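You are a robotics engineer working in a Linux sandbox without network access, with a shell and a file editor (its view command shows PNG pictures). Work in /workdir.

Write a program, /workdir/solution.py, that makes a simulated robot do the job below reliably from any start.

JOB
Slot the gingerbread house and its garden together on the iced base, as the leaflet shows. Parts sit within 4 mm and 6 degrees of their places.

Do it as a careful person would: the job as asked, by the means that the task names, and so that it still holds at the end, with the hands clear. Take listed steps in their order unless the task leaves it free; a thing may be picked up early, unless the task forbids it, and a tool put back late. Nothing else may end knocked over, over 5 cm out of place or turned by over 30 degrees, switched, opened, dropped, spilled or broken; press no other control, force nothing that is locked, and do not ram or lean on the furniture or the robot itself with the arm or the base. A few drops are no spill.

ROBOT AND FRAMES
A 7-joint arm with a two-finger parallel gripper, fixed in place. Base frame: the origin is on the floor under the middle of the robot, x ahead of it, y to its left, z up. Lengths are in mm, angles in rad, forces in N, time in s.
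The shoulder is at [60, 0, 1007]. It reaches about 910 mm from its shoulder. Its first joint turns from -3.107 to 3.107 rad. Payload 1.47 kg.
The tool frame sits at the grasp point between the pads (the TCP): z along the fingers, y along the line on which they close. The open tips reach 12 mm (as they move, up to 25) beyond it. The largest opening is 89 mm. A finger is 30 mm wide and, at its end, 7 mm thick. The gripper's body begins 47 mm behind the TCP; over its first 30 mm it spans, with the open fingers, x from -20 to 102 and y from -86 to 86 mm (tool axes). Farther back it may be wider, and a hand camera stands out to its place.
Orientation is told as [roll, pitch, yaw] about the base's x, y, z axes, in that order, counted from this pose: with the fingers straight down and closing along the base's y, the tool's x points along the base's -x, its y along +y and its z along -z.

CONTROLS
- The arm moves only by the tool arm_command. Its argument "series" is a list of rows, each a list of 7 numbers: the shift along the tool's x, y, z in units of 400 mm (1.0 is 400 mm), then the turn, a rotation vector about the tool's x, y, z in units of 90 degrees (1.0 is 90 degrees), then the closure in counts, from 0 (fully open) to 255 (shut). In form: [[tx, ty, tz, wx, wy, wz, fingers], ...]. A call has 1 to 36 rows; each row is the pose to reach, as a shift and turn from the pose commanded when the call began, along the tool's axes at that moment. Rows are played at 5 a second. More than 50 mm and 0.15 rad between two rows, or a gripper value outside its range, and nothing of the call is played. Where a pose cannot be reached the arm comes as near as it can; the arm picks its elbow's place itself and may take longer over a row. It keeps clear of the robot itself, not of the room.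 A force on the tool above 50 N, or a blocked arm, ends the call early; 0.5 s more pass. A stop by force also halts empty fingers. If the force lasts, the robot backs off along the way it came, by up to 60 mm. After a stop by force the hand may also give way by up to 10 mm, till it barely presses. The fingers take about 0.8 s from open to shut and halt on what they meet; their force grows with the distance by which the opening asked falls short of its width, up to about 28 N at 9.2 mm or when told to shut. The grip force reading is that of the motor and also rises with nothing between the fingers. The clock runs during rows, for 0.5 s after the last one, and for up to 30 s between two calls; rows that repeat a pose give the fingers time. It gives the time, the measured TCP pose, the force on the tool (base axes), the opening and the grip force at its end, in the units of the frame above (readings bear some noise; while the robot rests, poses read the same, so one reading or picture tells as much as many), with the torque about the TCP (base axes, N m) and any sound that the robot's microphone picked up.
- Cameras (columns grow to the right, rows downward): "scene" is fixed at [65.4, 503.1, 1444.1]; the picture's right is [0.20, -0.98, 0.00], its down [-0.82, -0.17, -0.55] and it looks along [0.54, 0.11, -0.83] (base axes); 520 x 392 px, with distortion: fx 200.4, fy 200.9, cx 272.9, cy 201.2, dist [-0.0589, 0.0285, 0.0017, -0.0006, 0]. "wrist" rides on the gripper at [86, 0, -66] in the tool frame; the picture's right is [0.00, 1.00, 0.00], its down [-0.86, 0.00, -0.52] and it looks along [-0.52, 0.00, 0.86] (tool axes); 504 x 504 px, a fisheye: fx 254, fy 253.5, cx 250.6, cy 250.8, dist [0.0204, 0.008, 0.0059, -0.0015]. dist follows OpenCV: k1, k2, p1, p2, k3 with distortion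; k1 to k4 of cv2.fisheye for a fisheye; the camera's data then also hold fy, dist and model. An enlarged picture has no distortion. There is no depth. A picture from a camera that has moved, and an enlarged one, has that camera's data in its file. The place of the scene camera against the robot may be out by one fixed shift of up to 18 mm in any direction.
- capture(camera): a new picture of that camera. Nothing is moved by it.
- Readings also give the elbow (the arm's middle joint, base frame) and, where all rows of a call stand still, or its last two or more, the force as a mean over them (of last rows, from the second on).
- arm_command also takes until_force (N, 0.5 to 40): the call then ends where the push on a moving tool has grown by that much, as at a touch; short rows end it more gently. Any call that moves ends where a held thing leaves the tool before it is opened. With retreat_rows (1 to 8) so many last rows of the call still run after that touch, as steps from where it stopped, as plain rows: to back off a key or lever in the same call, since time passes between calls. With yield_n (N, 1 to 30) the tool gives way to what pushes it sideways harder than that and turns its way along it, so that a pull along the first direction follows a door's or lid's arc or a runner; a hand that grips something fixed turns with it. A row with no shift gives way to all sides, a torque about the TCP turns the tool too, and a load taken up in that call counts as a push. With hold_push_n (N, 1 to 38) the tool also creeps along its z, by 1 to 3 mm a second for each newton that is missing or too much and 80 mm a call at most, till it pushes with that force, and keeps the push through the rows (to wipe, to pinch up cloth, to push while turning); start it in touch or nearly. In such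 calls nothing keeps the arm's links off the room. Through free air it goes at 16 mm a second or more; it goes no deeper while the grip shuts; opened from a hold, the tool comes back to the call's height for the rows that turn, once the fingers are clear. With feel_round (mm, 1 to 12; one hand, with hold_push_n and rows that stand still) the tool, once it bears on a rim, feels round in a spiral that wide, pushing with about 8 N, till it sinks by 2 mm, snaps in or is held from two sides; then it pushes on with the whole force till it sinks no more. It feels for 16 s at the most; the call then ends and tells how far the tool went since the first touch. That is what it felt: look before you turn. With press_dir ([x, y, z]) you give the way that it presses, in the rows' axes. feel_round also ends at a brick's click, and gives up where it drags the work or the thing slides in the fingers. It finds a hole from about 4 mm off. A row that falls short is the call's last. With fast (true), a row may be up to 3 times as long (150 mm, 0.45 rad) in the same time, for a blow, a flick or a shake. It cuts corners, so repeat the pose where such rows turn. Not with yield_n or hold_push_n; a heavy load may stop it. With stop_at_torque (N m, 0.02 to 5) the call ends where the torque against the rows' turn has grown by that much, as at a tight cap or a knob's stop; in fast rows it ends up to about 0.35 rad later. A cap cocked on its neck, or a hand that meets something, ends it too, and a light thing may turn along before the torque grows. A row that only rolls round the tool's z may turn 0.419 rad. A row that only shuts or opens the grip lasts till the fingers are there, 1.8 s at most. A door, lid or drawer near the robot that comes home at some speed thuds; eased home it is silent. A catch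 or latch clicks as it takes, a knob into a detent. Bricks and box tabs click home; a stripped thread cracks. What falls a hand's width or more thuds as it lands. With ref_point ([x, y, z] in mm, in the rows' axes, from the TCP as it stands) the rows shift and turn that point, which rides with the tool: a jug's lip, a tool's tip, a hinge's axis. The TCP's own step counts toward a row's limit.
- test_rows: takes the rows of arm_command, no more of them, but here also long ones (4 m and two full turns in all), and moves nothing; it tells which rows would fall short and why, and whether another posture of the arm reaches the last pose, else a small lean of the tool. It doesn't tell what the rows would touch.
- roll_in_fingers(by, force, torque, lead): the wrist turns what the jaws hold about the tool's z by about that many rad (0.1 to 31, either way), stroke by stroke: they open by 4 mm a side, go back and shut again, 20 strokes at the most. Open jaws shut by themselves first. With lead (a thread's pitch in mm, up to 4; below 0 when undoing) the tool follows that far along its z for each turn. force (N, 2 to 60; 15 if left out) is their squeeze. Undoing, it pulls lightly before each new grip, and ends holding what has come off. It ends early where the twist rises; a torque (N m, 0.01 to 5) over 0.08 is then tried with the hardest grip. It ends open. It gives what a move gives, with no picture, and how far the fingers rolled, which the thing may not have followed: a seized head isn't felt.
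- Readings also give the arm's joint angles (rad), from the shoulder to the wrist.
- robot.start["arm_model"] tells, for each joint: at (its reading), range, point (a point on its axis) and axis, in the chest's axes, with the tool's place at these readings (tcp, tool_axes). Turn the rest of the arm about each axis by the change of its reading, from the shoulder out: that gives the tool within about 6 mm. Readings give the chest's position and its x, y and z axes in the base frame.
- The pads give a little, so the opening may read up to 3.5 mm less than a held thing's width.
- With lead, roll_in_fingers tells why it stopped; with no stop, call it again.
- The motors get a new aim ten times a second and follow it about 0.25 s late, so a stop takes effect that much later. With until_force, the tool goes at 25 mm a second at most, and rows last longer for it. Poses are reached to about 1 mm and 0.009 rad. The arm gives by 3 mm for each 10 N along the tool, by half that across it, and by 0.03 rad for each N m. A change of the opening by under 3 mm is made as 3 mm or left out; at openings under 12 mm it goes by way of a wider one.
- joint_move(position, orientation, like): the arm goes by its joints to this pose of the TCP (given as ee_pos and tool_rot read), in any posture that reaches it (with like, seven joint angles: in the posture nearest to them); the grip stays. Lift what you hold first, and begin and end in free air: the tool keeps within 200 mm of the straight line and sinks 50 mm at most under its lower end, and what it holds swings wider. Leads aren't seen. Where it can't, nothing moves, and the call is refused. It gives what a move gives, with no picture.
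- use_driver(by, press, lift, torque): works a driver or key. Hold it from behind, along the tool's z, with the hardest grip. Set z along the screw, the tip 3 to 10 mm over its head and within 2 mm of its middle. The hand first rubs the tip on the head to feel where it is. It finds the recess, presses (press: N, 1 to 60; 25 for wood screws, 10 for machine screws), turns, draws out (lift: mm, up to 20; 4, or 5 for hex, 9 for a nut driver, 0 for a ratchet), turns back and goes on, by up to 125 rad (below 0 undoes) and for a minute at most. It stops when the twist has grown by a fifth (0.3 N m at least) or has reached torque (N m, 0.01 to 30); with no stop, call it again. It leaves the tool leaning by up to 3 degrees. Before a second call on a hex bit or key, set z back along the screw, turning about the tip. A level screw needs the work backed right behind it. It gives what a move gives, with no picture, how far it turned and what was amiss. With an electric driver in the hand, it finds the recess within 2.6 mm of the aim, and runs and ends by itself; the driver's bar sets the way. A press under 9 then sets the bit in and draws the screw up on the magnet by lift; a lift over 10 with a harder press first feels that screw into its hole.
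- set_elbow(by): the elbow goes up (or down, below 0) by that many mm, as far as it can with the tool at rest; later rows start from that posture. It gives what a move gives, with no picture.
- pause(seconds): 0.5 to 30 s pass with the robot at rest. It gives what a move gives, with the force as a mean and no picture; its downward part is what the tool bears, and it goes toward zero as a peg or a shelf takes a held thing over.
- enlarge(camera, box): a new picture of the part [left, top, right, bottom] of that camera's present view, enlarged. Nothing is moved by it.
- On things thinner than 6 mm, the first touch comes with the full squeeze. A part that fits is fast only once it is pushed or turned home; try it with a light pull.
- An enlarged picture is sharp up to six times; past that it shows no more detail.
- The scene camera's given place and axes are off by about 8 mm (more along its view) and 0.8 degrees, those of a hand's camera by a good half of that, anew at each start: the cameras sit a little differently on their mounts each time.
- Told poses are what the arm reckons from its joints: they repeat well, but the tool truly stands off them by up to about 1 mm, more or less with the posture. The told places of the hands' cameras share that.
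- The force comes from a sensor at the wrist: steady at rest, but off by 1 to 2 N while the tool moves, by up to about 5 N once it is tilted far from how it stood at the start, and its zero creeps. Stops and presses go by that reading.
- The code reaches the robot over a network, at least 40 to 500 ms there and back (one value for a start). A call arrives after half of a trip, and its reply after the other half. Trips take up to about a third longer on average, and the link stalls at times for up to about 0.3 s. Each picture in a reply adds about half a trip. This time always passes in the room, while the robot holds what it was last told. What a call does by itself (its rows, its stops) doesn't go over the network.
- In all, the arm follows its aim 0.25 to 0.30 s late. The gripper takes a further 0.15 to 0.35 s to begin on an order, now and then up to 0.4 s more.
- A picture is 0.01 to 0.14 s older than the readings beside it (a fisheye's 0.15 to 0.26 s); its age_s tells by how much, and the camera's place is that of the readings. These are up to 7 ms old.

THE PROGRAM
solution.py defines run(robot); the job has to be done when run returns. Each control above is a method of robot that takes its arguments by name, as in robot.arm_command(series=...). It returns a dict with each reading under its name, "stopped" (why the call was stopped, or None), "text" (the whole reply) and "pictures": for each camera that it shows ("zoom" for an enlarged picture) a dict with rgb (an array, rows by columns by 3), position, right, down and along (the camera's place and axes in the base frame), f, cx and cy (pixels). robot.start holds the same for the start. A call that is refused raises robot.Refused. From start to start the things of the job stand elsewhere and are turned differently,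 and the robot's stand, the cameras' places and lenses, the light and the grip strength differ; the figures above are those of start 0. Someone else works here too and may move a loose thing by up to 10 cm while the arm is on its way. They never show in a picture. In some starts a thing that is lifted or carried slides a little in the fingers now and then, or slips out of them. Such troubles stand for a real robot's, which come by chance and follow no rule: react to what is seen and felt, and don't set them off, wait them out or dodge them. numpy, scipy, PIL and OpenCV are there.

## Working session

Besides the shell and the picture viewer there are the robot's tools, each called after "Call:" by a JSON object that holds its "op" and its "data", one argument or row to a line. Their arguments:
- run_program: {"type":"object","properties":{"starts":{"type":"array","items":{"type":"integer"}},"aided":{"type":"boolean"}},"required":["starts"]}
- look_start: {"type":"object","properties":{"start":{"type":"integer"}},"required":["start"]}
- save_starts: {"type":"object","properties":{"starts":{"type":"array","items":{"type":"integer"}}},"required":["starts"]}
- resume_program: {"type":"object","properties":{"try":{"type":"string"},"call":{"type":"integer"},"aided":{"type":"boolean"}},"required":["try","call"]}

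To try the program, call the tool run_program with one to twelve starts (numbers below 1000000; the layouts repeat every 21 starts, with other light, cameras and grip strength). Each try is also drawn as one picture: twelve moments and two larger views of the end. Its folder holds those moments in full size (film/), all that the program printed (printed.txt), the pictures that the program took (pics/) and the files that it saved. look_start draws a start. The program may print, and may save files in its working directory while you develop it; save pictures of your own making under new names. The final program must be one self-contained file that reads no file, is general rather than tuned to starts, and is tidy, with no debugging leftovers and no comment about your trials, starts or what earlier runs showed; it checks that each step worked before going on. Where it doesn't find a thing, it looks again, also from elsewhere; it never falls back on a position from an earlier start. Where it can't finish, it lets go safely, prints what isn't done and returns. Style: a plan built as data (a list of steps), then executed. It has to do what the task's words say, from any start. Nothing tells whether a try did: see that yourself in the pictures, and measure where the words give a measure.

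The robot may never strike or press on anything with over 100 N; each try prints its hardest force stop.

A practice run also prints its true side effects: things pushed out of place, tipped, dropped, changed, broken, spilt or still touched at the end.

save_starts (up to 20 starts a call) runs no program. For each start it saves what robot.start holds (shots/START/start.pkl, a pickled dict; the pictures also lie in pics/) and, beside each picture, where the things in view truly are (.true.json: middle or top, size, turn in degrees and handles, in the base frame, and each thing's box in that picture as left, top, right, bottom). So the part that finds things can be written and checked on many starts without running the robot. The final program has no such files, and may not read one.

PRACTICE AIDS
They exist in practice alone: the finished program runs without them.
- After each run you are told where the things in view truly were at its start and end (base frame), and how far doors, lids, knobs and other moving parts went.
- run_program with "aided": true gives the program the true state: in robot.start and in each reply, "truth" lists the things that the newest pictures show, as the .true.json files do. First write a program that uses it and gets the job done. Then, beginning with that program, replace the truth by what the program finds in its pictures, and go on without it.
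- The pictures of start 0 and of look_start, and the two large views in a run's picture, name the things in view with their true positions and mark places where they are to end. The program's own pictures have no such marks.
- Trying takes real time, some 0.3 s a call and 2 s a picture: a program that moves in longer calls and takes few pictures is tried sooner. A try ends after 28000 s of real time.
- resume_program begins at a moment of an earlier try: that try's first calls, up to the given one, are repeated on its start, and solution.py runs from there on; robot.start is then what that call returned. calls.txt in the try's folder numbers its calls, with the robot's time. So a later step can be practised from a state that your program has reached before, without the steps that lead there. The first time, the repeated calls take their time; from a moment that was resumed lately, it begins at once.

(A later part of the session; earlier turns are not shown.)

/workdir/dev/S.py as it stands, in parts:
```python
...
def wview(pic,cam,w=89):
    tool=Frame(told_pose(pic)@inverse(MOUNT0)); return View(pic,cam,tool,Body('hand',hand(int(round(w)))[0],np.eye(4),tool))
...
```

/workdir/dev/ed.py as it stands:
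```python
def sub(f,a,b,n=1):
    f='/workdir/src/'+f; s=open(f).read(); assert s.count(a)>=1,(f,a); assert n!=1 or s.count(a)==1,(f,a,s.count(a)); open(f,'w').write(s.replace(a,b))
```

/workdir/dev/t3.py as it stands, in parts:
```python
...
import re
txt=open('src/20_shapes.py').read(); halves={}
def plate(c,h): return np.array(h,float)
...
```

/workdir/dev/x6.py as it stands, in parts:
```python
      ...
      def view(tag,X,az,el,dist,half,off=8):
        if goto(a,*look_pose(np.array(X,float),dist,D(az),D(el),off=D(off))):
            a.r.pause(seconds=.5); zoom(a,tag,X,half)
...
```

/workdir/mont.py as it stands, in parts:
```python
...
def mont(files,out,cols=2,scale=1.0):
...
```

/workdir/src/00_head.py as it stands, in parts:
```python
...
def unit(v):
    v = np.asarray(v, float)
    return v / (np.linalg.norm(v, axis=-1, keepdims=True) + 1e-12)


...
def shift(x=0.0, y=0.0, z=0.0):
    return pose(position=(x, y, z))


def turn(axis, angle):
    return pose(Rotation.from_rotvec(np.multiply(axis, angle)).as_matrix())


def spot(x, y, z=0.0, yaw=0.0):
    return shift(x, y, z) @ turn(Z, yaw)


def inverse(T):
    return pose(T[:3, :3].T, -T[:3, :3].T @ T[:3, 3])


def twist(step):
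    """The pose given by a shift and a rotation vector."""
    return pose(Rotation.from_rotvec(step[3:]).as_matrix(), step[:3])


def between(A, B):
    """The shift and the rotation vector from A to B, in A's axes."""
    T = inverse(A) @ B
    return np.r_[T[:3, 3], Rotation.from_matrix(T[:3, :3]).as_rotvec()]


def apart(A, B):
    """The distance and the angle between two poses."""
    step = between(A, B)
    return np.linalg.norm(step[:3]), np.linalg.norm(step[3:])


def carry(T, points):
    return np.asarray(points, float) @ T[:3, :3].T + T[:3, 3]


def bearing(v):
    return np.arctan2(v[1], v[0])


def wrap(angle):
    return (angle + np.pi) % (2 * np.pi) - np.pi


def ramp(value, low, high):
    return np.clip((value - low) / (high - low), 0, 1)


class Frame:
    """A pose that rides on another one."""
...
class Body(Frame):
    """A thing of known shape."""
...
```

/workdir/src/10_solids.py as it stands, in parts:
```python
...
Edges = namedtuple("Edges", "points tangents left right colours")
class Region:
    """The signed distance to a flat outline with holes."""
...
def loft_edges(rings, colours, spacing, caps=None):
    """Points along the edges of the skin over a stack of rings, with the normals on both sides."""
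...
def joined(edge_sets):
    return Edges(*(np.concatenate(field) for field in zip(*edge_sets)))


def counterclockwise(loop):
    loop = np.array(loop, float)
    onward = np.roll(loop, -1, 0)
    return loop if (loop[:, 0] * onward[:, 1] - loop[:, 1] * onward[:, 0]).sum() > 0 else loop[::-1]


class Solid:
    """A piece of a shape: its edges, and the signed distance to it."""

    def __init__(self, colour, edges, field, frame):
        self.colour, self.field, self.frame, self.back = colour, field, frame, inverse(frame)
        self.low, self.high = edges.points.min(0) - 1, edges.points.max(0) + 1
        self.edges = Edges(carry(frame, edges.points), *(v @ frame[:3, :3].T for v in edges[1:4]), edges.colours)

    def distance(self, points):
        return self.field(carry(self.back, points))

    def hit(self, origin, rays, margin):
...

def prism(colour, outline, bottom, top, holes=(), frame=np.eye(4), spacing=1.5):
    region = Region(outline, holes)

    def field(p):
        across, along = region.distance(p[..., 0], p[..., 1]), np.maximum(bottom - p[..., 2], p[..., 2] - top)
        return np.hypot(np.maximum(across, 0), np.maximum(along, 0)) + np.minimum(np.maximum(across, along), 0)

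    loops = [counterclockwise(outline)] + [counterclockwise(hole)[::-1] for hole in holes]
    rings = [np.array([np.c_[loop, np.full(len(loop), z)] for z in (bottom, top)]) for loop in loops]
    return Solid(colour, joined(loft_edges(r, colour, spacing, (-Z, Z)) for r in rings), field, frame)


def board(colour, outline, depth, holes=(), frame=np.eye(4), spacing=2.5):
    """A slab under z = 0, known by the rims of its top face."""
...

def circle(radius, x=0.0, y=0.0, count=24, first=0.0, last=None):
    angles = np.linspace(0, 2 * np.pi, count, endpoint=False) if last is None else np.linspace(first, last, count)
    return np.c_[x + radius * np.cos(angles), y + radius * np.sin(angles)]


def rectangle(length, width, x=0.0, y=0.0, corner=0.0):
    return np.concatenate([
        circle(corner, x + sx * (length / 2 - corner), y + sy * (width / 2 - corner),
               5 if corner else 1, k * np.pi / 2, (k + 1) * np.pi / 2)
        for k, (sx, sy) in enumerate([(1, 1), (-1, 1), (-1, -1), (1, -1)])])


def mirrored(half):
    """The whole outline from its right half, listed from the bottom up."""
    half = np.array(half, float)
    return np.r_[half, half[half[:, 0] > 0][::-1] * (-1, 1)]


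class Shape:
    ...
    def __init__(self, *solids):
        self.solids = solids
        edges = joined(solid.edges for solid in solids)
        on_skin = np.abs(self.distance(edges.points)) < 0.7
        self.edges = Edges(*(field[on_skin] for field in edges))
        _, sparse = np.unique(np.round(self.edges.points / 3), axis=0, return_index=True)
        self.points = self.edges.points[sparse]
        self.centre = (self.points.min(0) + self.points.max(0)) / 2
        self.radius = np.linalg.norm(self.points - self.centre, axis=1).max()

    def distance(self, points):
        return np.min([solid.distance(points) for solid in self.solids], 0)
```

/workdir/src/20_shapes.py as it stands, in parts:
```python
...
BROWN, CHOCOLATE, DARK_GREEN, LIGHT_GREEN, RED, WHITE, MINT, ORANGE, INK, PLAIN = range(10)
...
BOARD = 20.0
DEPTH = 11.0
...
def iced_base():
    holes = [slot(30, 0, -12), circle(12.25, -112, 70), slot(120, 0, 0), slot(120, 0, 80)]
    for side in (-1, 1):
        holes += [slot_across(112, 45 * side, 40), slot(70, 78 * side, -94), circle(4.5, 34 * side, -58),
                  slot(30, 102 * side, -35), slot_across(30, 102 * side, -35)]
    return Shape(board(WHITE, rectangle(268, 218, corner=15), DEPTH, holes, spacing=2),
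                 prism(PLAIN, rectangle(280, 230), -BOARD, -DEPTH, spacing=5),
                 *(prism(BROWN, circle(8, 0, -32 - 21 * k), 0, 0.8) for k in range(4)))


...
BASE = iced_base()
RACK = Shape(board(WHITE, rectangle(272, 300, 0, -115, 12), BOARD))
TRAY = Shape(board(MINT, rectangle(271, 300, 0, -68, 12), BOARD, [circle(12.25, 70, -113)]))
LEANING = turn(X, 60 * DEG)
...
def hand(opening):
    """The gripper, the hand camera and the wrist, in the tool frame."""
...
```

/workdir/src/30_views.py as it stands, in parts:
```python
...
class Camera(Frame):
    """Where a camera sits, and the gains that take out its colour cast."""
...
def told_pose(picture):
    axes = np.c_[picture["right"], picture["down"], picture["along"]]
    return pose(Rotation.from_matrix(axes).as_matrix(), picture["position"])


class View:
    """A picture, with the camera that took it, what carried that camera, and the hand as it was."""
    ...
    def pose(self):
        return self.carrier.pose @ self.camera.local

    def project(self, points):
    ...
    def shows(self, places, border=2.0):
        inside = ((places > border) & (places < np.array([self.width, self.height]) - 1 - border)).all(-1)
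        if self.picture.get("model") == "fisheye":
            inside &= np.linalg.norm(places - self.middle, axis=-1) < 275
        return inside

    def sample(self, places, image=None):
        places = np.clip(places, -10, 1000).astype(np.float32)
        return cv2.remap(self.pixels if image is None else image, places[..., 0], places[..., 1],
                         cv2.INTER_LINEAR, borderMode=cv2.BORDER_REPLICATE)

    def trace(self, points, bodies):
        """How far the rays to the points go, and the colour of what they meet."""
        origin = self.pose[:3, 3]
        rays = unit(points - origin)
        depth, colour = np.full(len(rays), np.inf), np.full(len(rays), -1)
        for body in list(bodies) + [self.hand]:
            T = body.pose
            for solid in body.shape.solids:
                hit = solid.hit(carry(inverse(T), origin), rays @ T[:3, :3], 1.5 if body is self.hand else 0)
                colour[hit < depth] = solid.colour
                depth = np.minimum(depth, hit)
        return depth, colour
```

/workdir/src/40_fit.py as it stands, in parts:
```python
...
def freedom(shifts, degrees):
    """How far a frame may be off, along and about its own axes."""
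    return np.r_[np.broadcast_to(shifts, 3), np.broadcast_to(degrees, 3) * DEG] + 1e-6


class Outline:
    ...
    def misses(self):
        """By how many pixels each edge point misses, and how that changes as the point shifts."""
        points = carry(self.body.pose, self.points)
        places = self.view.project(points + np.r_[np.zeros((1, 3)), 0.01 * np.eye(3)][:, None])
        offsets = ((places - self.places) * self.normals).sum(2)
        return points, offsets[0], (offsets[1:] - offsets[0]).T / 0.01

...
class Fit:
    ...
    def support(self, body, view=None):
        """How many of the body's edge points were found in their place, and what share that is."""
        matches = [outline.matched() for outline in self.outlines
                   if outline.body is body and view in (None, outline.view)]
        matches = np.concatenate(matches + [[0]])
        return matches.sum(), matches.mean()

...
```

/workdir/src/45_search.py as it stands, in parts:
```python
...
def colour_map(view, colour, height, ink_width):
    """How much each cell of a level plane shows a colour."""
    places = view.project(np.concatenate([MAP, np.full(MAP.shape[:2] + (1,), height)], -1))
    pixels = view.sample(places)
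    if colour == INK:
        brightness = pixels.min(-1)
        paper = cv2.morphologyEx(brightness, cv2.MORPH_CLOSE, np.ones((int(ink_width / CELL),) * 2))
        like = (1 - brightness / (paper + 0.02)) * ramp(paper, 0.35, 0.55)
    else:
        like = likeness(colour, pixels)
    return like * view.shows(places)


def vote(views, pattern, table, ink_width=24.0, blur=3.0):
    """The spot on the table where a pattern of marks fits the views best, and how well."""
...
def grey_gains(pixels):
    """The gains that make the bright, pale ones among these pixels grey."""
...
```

View /workdir/v/a.png

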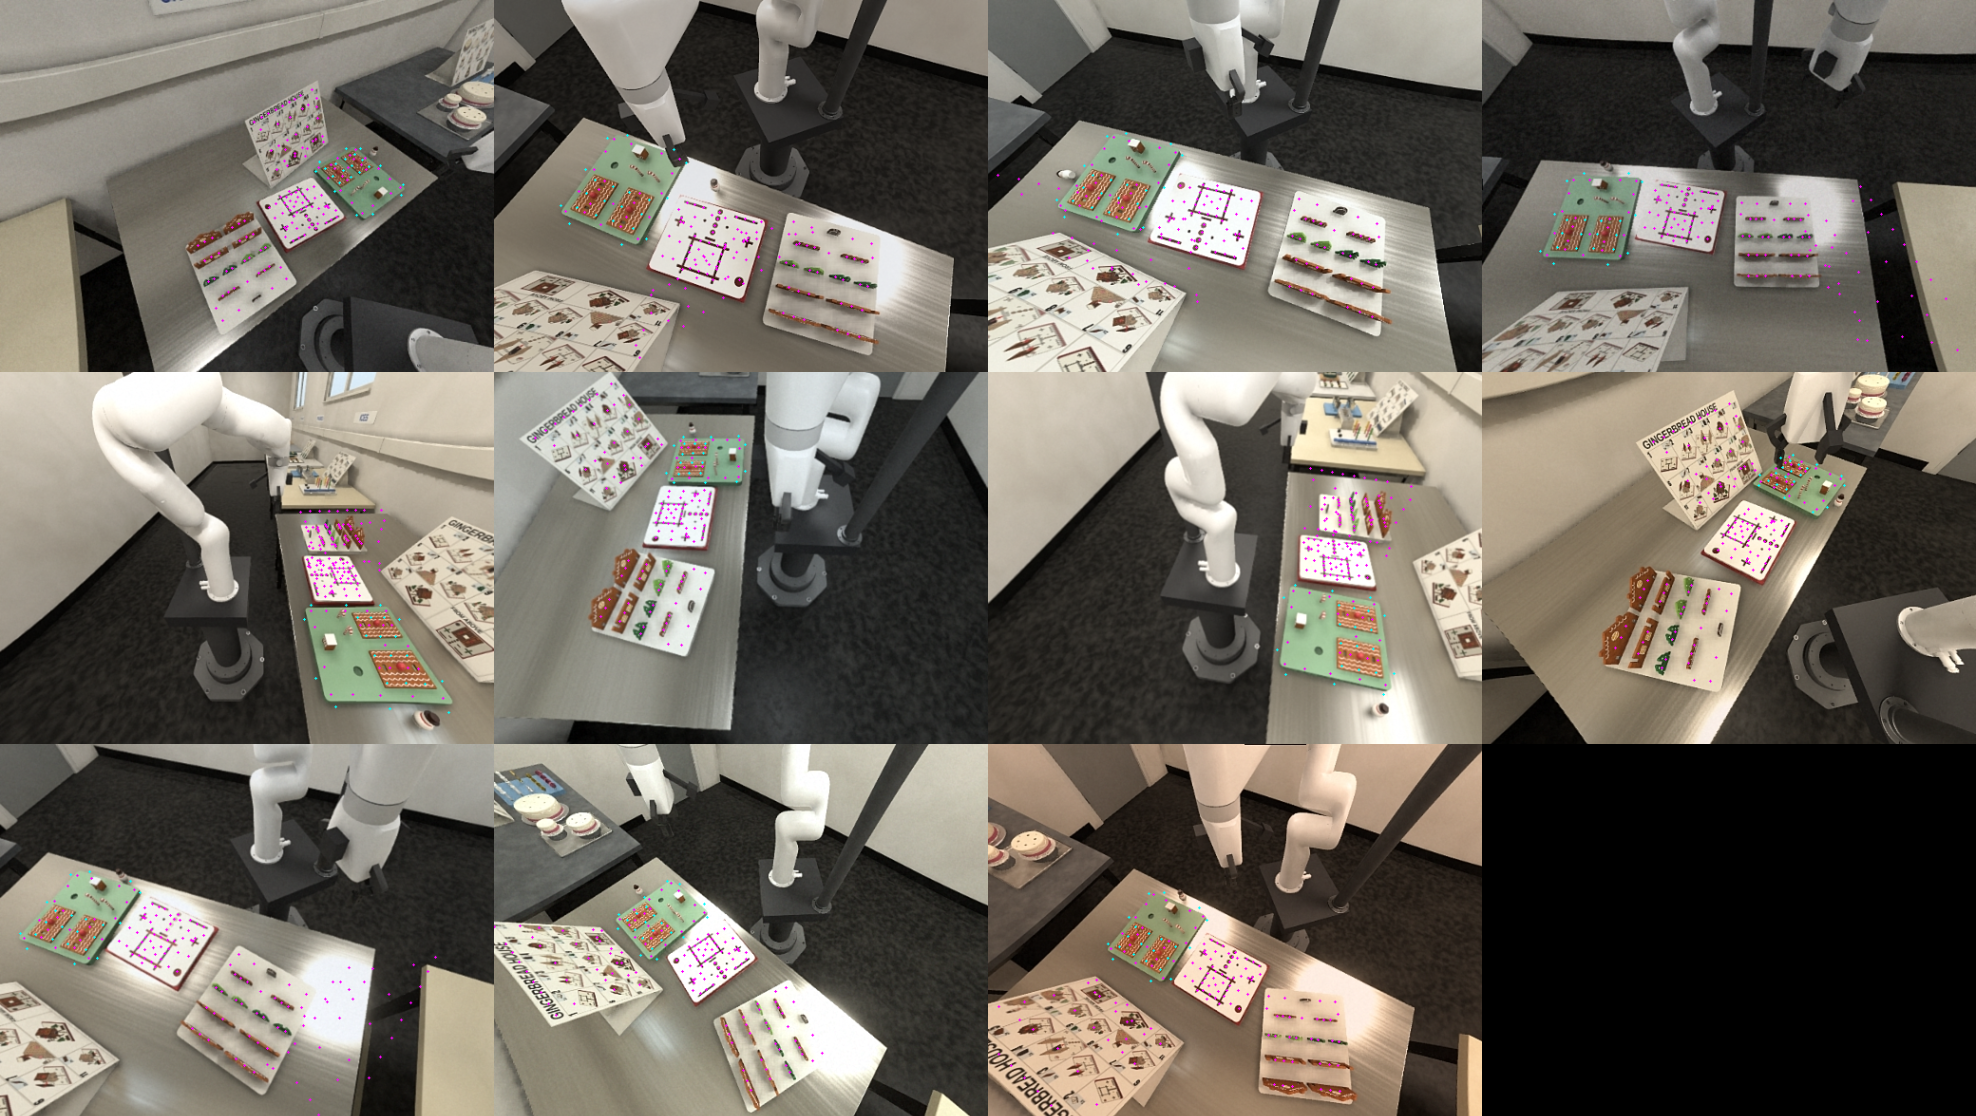

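```bash
cd /workdir; python3 - <<'EOF'
import sys; sys.path.insert(0,'dev')
from ed import sub
sub('10_solids.py','''    def distance(self, points):
        return self.field(carry(self.back, points))
''','''    def distance(self, points, cap):
        points = carry(self.back, points)
        near = ((points > self.low - cap) & (points < self.high + cap)).all(-1)
        distance = np.full(near.shape, float(cap))
        distance[near] = np.minimum(self.field(points[near]), cap)
        return distance
''')
sub('10_solids.py','''        self.centre = (self.points.min(0) + self.points.max(0)) / 2
        self.radius = np.linalg.norm(self.points - self.centre, axis=1).max()

    def distance(self, points):
        return np.min([solid.distance(points) for solid in self.solids], 0)
''','''        self.low = np.min([solid.corners.min(0) for solid in solids], 0)
        self.high = np.max([solid.corners.max(0) for solid in solids], 0)
        self.centre, self.radius = (self.low + self.high) / 2, np.linalg.norm(self.high - self.low) / 2

    def distance(self, points, cap=3.0):
        """The signed distance of the points, told up to the cap."""
        near = ((points > self.low - cap) & (points < self.high + cap)).all(-1)
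        distance = np.full(near.shape, float(cap))
        if near.any():
            distance[near] = np.min([solid.distance(points[near], cap) for solid in self.solids], 0)
        return distance


def carry_many(poses, points):
    return points @ poses[:, :3, :3].transpose(0, 2, 1) + poses[:, None, :3, 3]


def clearance(shape, poses, bodies, cap):
    """The least distance from the bodies of a shape at each of the poses, told up to the cap."""
    poses = np.reshape(poses, (-1, 4, 4))
    least = np.full(len(poses), float(cap))
    for body in bodies:
        there = inverse(body.pose) @ poses
        back = np.linalg.inv(there)
        near = least > -1
        for one, other, placed in ((shape, body.shape, there), (body.shape, shape, back)):
            corners = carry_many(placed, np.array(list(product(*zip(one.low, one.high)))))
            near &= ((corners.min(1) < other.high + cap) & (corners.max(1) > other.low - cap)).all(1)
        for one, other, placed in ((shape, body.shape, there), (body.shape, shape, back)):
            if near.any():
                least[near] = np.minimum(least[near], other.distance(carry_many(placed[near], one.points), cap).min(1))
    return least
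''')
sub('10_solids.py','''    def __init__(self, colour, edges, field, frame):
        self.colour, self.field, self.frame, self.back = colour, field, frame, inverse(frame)
        self.low, self.high = edges.points.min(0) - 1, edges.points.max(0) + 1
''','''    def __init__(self, colour, edges, field, frame, low, high):
        self.colour, self.field, self.frame, self.back = colour, field, frame, inverse(frame)
        self.low, self.high = np.array(low, float), np.array(high, float)
        self.corners = carry(frame, list(product(*zip(low, high))))
''')
s=open('src/10_solids.py').read(); a=s.index('def prism('); b=s.index('def circle(')
s=s[:a]+'''def prism(colour, outline, bottom, top, holes=(), frame=np.eye(4), spacing=1.5, rims_only=False):
    """An outline drawn out along z. With rims_only it is known by the rims of its top face alone."""
    region = Region(outline, holes)

    def field(p):
        across, along = region.distance(p[..., 0], p[..., 1]), np.maximum(bottom - p[..., 2], p[..., 2] - top)
        return np.hypot(np.maximum(across, 0), np.maximum(along, 0)) + np.minimum(np.maximum(across, along), 0)

    loops = [counterclockwise(outline)] + [counterclockwise(hole)[::-1] for hole in holes]
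    rings = [np.array([np.c_[loop, np.full(len(loop), z)] for z in (bottom, top)]) for loop in loops]
    edges = joined(loft_edges(ring, colour, spacing, (-Z, Z)) for ring in rings)
    if rims_only:
        edges = Edges(*(column[edges.right[:, 2] > 0.9] for column in edges))
        edges = edges._replace(left=0.01 * edges.left - Z)
    return Solid(colour, edges, field, frame, [*loops[0].min(0), bottom], [*loops[0].max(0), top])


def lathe(colour, profile, frame=np.eye(4), sides=24, spacing=2.0):
    """The solid swept by a profile of (radius, height), listed from the bottom up."""
    region = Region(mirrored(profile))
    rings = np.array([np.c_[circle(r, count=sides), np.full(sides, z)] for r, z in profile])
    return Solid(colour, loft_edges(rings, colour, spacing),
                 lambda p: region.distance(np.hypot(p[..., 0], p[..., 1]), p[..., 2]),
                 frame, rings.min((0, 1)), rings.max((0, 1)))


'''+s[b:]
open('src/10_solids.py','w').write(s)
sub('20_shapes.py','board(WHITE, rectangle(268, 218, corner=15), DEPTH, holes, spacing=2)','prism(WHITE, rectangle(268, 218, corner=15), -DEPTH, 0, holes, spacing=2, rims_only=True)')
sub('20_shapes.py','board(WHITE, rectangle(272, 300, 0, -115, 12), BOARD)','prism(WHITE, rectangle(272, 300, 0, -115, 12), -BOARD, 0, spacing=3, rims_only=True)')
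sub('20_shapes.py','board(MINT, rectangle(271, 300, 0, -68, 12), BOARD, [circle(12.25, 70, -113)])','prism(MINT, rectangle(271, 300, 0, -68, 12), -BOARD, 0, spacing=3, rims_only=True)')
sub('30_views.py','''    def trace(self, points, bodies):''','''    def cover(self, bodies, margin=0.0):
        """The pixels that the bodies may cover."""
        mask = np.zeros((self.height, self.width), np.uint8)
        eye = inverse(self.pose)
        for body in bodies:
            for solid in body.shape.solids:
                points = carry(body.pose, solid.edges.points)
                seen = carry(eye, points)
                points = points[unit(seen)[:, 2] > 0.15]
                if len(points) > 2:
                    hull = cv2.convexHull(np.clip(self.project(points), -5000, 5000).astype(np.int32))
                    width = np.clip(2 * margin * self.focus[0] / np.linalg.norm(seen, axis=1).mean(), 1, 80)
                    cv2.fillConvexPoly(mask, hull, 1)
                    cv2.polylines(mask, [hull], True, 1, int(width))
        return mask

    def trace(self, points, bodies):''')
sub('45_search.py','''    return like * view.shows(places)
''','''    return like * view.shows(places) * (view.sample(places, view.cover([view.hand], 2)) == 0)
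''')
EOF
cat > src/50_arm.py <<'EOF'
# ---------------------------------------------------------------------------------------------
# The arm
# ---------------------------------------------------------------------------------------------

FINGERS_DOWN = pose(np.diag([-1.0, 1.0, -1.0]))


class Trouble(Exception):
    """A step didn't go as planned."""


class Kinematics:
    """Forward and inverse kinematics, for many postures at once."""

    def __init__(self, start):
        model = start["arm_model"]
        chest = pose(np.array(start["chest axes"]).T, start["chest position"])
        self.zero = np.array(model["at"])
        self.low, self.high = np.array(model["range"]).T + [[0.15], [-0.15]]
        self.points = carry(chest, model["point"])
        self.axes = unit(np.array(model["axis"]) @ chest[:3, :3].T)
        self.tool = pose(Rotation.from_matrix(chest[:3, :3] @ np.array(model["tool_axes"]).T).as_matrix(),
                         carry(chest, model["tcp"]))

    def forward(self, joints):
        turns = Rotation.from_rotvec((self.axes * (joints - self.zero)[..., None]).reshape(-1, 3))
        turns = turns.as_matrix().reshape(-1, 7, 3, 3)
        R, t = np.tile(np.eye(3), (len(joints), 1, 1)), np.zeros((len(joints), 3))
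        points, axes = [], []
        for k in range(7):
            points.append(R @ self.points[k] + t)
            axes.append(R @ self.axes[k])
            R = R @ turns[:, k]
            t = points[-1] - R @ self.points[k]
        return R @ self.tool[:3, 3] + t, R @ self.tool[:3, :3], np.stack(points, 1), np.stack(axes, 1)

    def solve(self, poses, joints):
        """Postures for the poses, found from the given ones, and by how much each misses."""
        for k in range(30):
            tcp, axes_of_tool, points, axes = self.forward(joints)
            turns = Rotation.from_matrix(poses[:, :3, :3] @ axes_of_tool.transpose(0, 2, 1)).as_rotvec()
            error = np.concatenate([poses[:, :3, 3] - tcp, 200 * turns], 1)
            miss = np.linalg.norm(error, axis=1)
            loose = ((joints > self.low) & (joints < self.high)) | (k % 4 == 0)
            J = np.concatenate([np.cross(axes, tcp[:, None] - points), 200 * axes], 2)
            J *= (loose * (1, 1, 0.3, 1, 1, 1, 1))[..., None]
            damped = J.transpose(0, 2, 1) @ J + (20 + 5 * miss)[:, None, None] * np.eye(6)
            step = (J @ np.linalg.solve(damped, error[..., None]))[..., 0] * (1, 1, 0.3, 1, 1, 1, 1)
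            step *= np.minimum(1, 0.6 / (np.abs(step).max(1, keepdims=True) + 1e-9))
            joints = np.clip(joints + step, self.low, self.high)
        return joints, miss

    def outward(self, point):
        return unit((point - self.points[1]) * (1, 1, 0))

    def postures(self, poses):
        """The elbow-up posture for each pose, and how awkward it is: infinite where out of reach."""
        poses = np.reshape(poses, (-1, 4, 4))
        seeds = np.tile([0, 0.3, 0, 1.6, 0, 1.2, 0], (len(poses), 3, 1))
        seeds[..., 0] = bearing(self.outward(poses[:, :3, 3]).T)[:, None]
        seeds[..., 6] = (-2.1, 0, 2.1)
        joints, miss = self.solve(poses.repeat(3, 0), seeds.reshape(-1, 7))
        points = self.forward(joints)[2]
        stretch = np.linalg.norm(points[:, 5] - points[:, 1], axis=1)
        awkward = (4 * ramp(stretch, 610, 645) ** 2 + 2 * ramp(np.abs(joints[:, 6]), 2.5, 2.9)
                   + 3 * ramp(-joints[:, 5], -0.6, -0.2) + 2 * ramp(np.abs(joints[:, 4]), 1.0, 2.0) + joints[:, 2] ** 2)
        awkward = np.where((miss < 1) & (stretch < 643), awkward, np.inf).reshape(-1, 3)
        return joints.reshape(-1, 3, 7)[np.arange(len(poses)), awkward.argmin(1)], awkward.min(1)


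def tool_turn(yaw, lean=0.0, towards=0.0):
    """The tool with its camera side to the bearing yaw and its fingers leaning towards another."""
    return turn((np.sin(towards), -np.cos(towards), 0), lean) @ turn(Z, yaw + np.pi) @ FINGERS_DOWN


def yaw_and_lean(T):
    """Splits the tool's turn into a yaw and a lean that follows it, as a rotation vector."""
    lean = unit(np.cross(-Z, T[:3, 2])) * np.arccos(np.clip(-T[2, 2], -1, 1))
    return bearing((turn(lean, -1) @ T)[:3, 0]), lean


def steps_through(poses, step, swing):
    """The poses after the first, filled in and thinned out to even steps of at most that size."""
    moves = np.array([between(A, B) for A, B in zip(poses, poses[1:])])
    sizes = np.maximum(np.linalg.norm(moves[:, :3], axis=1) / step, np.linalg.norm(moves[:, 3:], axis=1) / swing)
    ends = np.cumsum(sizes + 1e-9)
    steps = []
    for along in np.linspace(0, ends[-1], int(np.ceil(ends[-1])) + 1)[1:]:
        k = min(np.searchsorted(ends, along), len(ends) - 1)
        steps.append(poses[k] @ twist(moves[k] * (1 - (ends[k] - along) / (sizes[k] + 1e-9))))
    return steps


class Arm:
    """Commands the robot and keeps its latest readings."""

    def __init__(self, robot):
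        self.robot, self.kinematics = robot, Kinematics(robot.start)
        self.take(robot.start)
        self.closure = self.counts(self.opening)

    def take(self, reply):
        self.reply = reply
        self.pose = pose(Rotation.from_euler("xyz", reply["tool_rot"]).as_matrix(), reply["ee_pos"]) @ FINGERS_DOWN
        self.joints, self.opening = np.array(reply["joint angles"]), reply["gripper_width"]
        return reply

    @staticmethod
    def counts(opening):
        return int(np.interp(opening, [0, 22.4, 30, 47.3, 88.8], [255, 190, 170, 120, 0]))

    def rows(self, poses):
        scale = np.r_[[400] * 3, [np.pi / 2] * 3]
        return [(between(self.pose, T) / scale).tolist() + [self.closure] for T in poses]

    def stretches(self, poses):
        """How many of the poses one call can take."""
        within = [apart(self.pose, T)[1] < 2.6 and np.abs(between(self.pose, T)[:3]).max() < 400 for T in poses[:36]]
        return (within + [False]).index(False)

    def follow(self, poses, step=40.0, swing=0.13, **options):
        """Goes through the poses. Tells whether nothing stopped it."""
        poses = steps_through([self.pose] + list(poses), step, swing)
        while poses:
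            count = max(1, self.stretches(poses))
            if self.take(self.robot.arm_command(series=self.rows(poses[:count]), **options))["stopped"]:
                return False
            poses = poses[count:] and steps_through([self.pose] + poses[count:], step * 1.02, swing * 1.02)
        return True

    def fingers(self, opening):
        self.closure = self.counts(opening)
        self.take(self.robot.arm_command(series=self.rows([self.pose])))

    def jump(self, T, joints):
        """Goes to the pose by the joints. Tells whether it got there."""
        angles = Rotation.from_matrix((T @ FINGERS_DOWN)[:3, :3]).as_euler("xyz")
        try:
            self.take(self.robot.joint_move(position=T[:3, 3].tolist(), orientation=angles.tolist(),
                                            like=joints.tolist()))
        except self.robot.Refused:
            return False
        return apart(self.pose, T)[0] < 5

    def sweep(self, start, goal, windings):
        """Poses round the robot from the start to the goal, with whole turns added to the tool's yaw."""
        centre = self.kinematics.points[1] * (1, 1, 0)
        ends = []
        for T in (start, goal):
            x, y, z = T[:3, 3] - centre
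            yaw, lean = yaw_and_lean(T)
            ends.append([np.hypot(x, y), np.arctan2(y, x), z, yaw, *lean])
        ends[1][3] = ends[0][3] + wrap(ends[1][3] - ends[0][3]) + 2 * np.pi * windings
        return [spot(*(centre + (radius * np.cos(angle), radius * np.sin(angle), z))) @ turn(lean, 1) @ tool_turn(yaw)
                for radius, angle, z, yaw, *lean in np.linspace(*ends, 25)]

    def windings(self, goal, joints):
        """The whole turns to add to the tool's yaw, so that the wrist ends as in that posture."""
        tcp, axes, _, _ = self.kinematics.forward(np.linspace(self.joints, joints, 30))
        yaws = np.unwrap([yaw_and_lean(pose(R, p))[0] for R, p in zip(axes, tcp)])
        return round((yaws[-1] - yaws[0] - wrap(yaw_and_lean(goal)[0] - yaw_and_lean(self.pose)[0])) / (2 * np.pi))


EOF
cat > dev/t6.py <<'EOF'
exec(open('/workdir/dev/S.py').read())
st=pickle.load(open('shots/0/start.pkl','rb')); K=Kinematics(st)
P=[spot(r*.7+60,r*.7,810)@tool_turn(y*DEG,l*DEG,45*DEG) for r,y,l in [(500,45,0),(500,135,0),(500,225,0),(500,-45,0),(720,45,0),(820,45,20),(820,45,35),(500,45,-40),(600,45,50),(600,225,50)]]
t0=time.time(); q,a=K.postures(P); print(time.time()-t0); print(np.c_[q,a])
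cl,bl=pickle.load(open('v/cam0.pkl','rb')); cam=Camera(cl)
L=pickle.load(open('runs/007_start0/log.pkl','rb')); ims=[]
for l in [L[0],L[2],L[4],L[5],L[6]]:
    T=pose(l['R'],l['p']); h=Body('h',hand(round(l['w']))[1],T); v=View(l['pic'],Camera(np.eye(4)),Frame(told_pose(l['pic'])),h)
    im=l['pic']['rgb'][...,::-1].copy(); u=v.project(carry(T,h.shape.points))
    ims.append((im,u,l['tag']))
L=pickle.load(open('runs/005_start0/log.pkl','rb'))
for l in [L[0],L[2],L[3]]:
    v=wview(l['pic'],cam,l['w']); p=carry(v.hand.pose,v.hand.shape.points); p=p[unit(carry(inverse(v.pose),p))[:,2]>.2]; ims.append((l['pic']['rgb'][...,::-1].copy(),v.project(p),''))
out=[]
for im,u,t in ims:
    im=(255*(im/255)**.6).astype(np.uint8)
    for p in u: cv2.circle(im,tuple(np.clip(p,-999,999).round().astype(int).tolist()),0,(255,0,255),-1)
    out.append(im)
mont(out,'v/a.png',4,.96)
EOF
python3 dev/t6.py; cat dev/x5.py | head -40
```

```text
def side(a,P,face,spin=0):
    d=unit(P-a.r.start['pictures']['scene']['position']); z=unit(np.cross([0,0,1],d)); z=rv(d*spin)@z
    R=np.c_[np.cross(d,z),d,z] if face=='y' else np.c_[-d,np.cross(z,-d),z]
    if face=='y' and R[2,0]<0: R=R@Rz(np.pi)
    return R
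def run(robot):
    a=Arm(robot); D=np.radians; ez=np.array([0,0,1.])
    O=np.array([270,668.5,761.]); Rr=Rz(D(-47)); P=np.array([400,500,1120.])
    try:
      print(goto(a,P,side(a,P,'x')))
      for g in (0,120,190,255):
        r=a.fingers(g); print(g,r['gripper_width']); szoom(a,f'gx{g}',a.p-a.R[:,2]*40,55)
      szoom(a,'gxall',a.p-a.R[:,2]*100,100)
      print(goto(a,P,side(a,P,'y'))); szoom(a,'gy',a.p-a.R[:,2]*40+a.R[:,0]*30,55); szoom(a,'gyall',a.p-a.R[:,2]*100,100)
      for n,(x,y,z) in (('door',(0,-235,47)),('fence',(66,-180,36)),('dark',(-34,-120,58)),('light',(34,-120,62)),('gable',(66,0,95)),('wall',(66,-60,58))):
        g=O+Rr@[x,y,z]; R=toolR(D(-47)); a.fingers(200)
        goto(a,g+130*ez,R); a.move(g+30*ez,R); r=a.move(g,R,until_force=6); r=a.fingers(255); a.move(g+20*ez,R,step=5); a.move(g+150*ez,R)
        goto(a,P,side(a,P,'y')); print(n,a.last['gripper_width'],a.last['stopped']); szoom(a,n+'_side',a.p+a.R[:,2]*45,33)
        goto(a,g+150*ez,R); a.move(g+20*ez,R); r=a.move(g+20*ez,R); print(r['gripper_width']); r=a.move(g-2*ez,R,until_force=5); print(a.p-g,r['ft_force'])
        a.fingers(200); a.move(g+130*ez,R)
    finally: a.save()Traceback (most recent call last):
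  File "/workdir/dev/t6.py", line 1, in <module>
    exec(open('/workdir/dev/S.py').read())
    ~~~~^^^^^^^^^^^^^^^^^^^^^^^^^^^^^^^^^^
  File "<string>", line 3, in <module>
  File "/workdir/src/20_shapes.py", line 59, in <module>
    WALL = plate(BROWN, [(56, 0), (56, 62), (45, 62), (43.6, 59), (43.6, 31), (36.4, 31), (36.4, 59), (35, 62)])
  File "/workdir/src/20_shapes.py", line 18, in plate
    return Shape(prism(colour, mirrored(half), -THICK / 2, THICK / 2, frame=UPRIGHT))
  File "/workdir/src/10_solids.py", line 137, in __init__
    on_skin = np.abs(self.distance(edges.points)) < 0.7
                     ~~~~~~~~~~~~~^^^^^^^^^^^^^^
  File "/workdir/src/10_solids.py", line 147, in distance
    near = ((points > self.low - cap) & (points < self.high + cap)).all(-1)
                      ^^^^^^^^
AttributeError: 'Shape' object has no attribute 'low'
```

View /workdir/v/a.png

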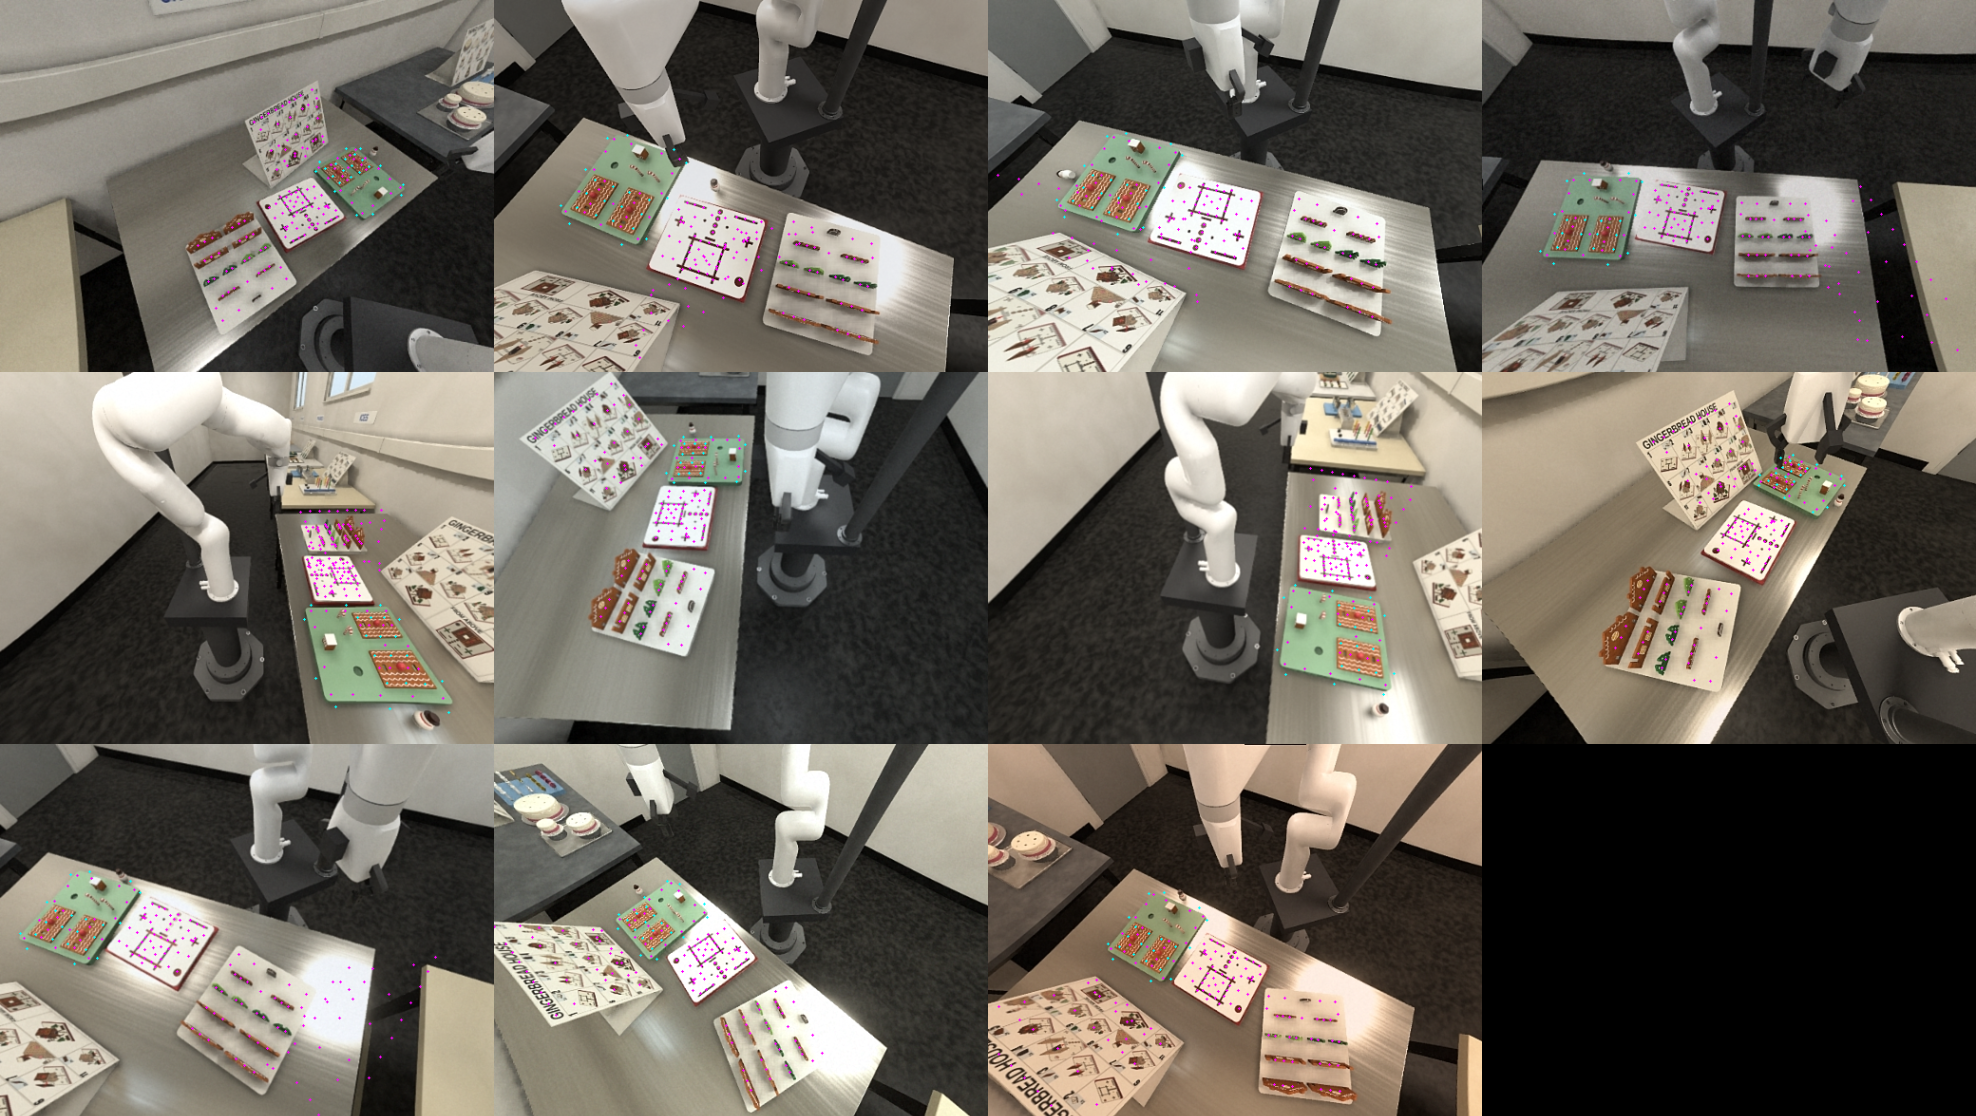

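```bash
cd /workdir; python3 - <<'EOF'
s=open('src/10_solids.py').read()
blk='''        self.low = np.min([solid.corners.min(0) for solid in solids], 0)
        self.high = np.max([solid.corners.max(0) for solid in solids], 0)
        self.centre, self.radius = (self.low + self.high) / 2, np.linalg.norm(self.high - self.low) / 2
'''
s=s.replace(blk,'').replace('        self.solids = solids\n','        self.solids = solids\n'+blk)
open('src/10_solids.py','w').write(s)
s=open('dev/t6.py').read()
s=s.replace("L=pickle.load(open('runs/007","""sc=st['pictures']['scene']; scam=Camera(np.eye(4)); scam.gains=grey_gains(sc['rgb']); sv=View(sc,scam,Frame(told_pose(sc)),Body('h',hand(89)[0],shift(z=3000)))
base=Body('b',BASE,bl); s_,Tb=vote([sv],BASE_MARKS,740); Tb=Tb@shift(z=20)
sv.carrier.local=told_pose(sc); scam.local=inverse(told_pose(sc))@shift(*(bl[:3,3]-Tb[:3,3]))@told_pose(sc)
tray=Body('t',TRAY,spot(692.11,211.64,759,-45.87*DEG)); rack=Body('r',RACK,spot(270.9,667.75,759,-47.13*DEG))
B=[base,tray]+[Body('g',s,shift(x,y,-11),rack) for s,x,y in [(GABLE,-66,0),(GABLE,66,0),(FENCE,66,-180),(FENCE,-66,-180)]]
F=Fit([sv],B,{scam:freedom(15,1)},B,15,{scam:np.eye(4)}); print(between(np.eye(4),scam.local),F.support(base))
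L=pickle.load(open('runs/007""").replace("Camera(np.eye(4)),Frame(told_pose(l['pic']))","scam,Frame(told_pose(l['pic']))")
open('dev/t6.py','w').write(s)
EOF
python3 dev/t6.py
```

```text
0.00934457778930664
[[ 0.78  0.31 -0.    2.13  0.    0.7  -0.    0.  ]
 [ 0.79  0.31 -0.01  2.13  0.    0.7  -1.57  0.  ]
 [ 1.39  0.38 -0.63  2.12  0.33  0.73  2.9   2.39]
 [ 0.78  0.31  0.01  2.13 -0.    0.7   1.57  0.  ]
 [ 0.78  1.13 -0.    0.75  0.    1.27 -0.    2.72]
 [ 0.79  1.41 -0.06  0.34  0.06  1.03 -0.01   inf]
 [ 0.86  1.08 -0.12  1.1   0.21  0.36 -0.12  1.81]
 [ 0.78  0.89 -0.    1.21 -0.    1.75 -0.    0.  ]
 [ 0.78  0.57  0.    2.34 -0.   -0.64  0.    3.  ]
 [ 0.45  0.49  0.32  2.01 -2.9   0.21 -0.38  5.  ]]
[ 7.37 11.32 14.85 -0.02  0.   -0.01] (np.float64(919.6300990547395), np.float64(0.5975504217379723))
```

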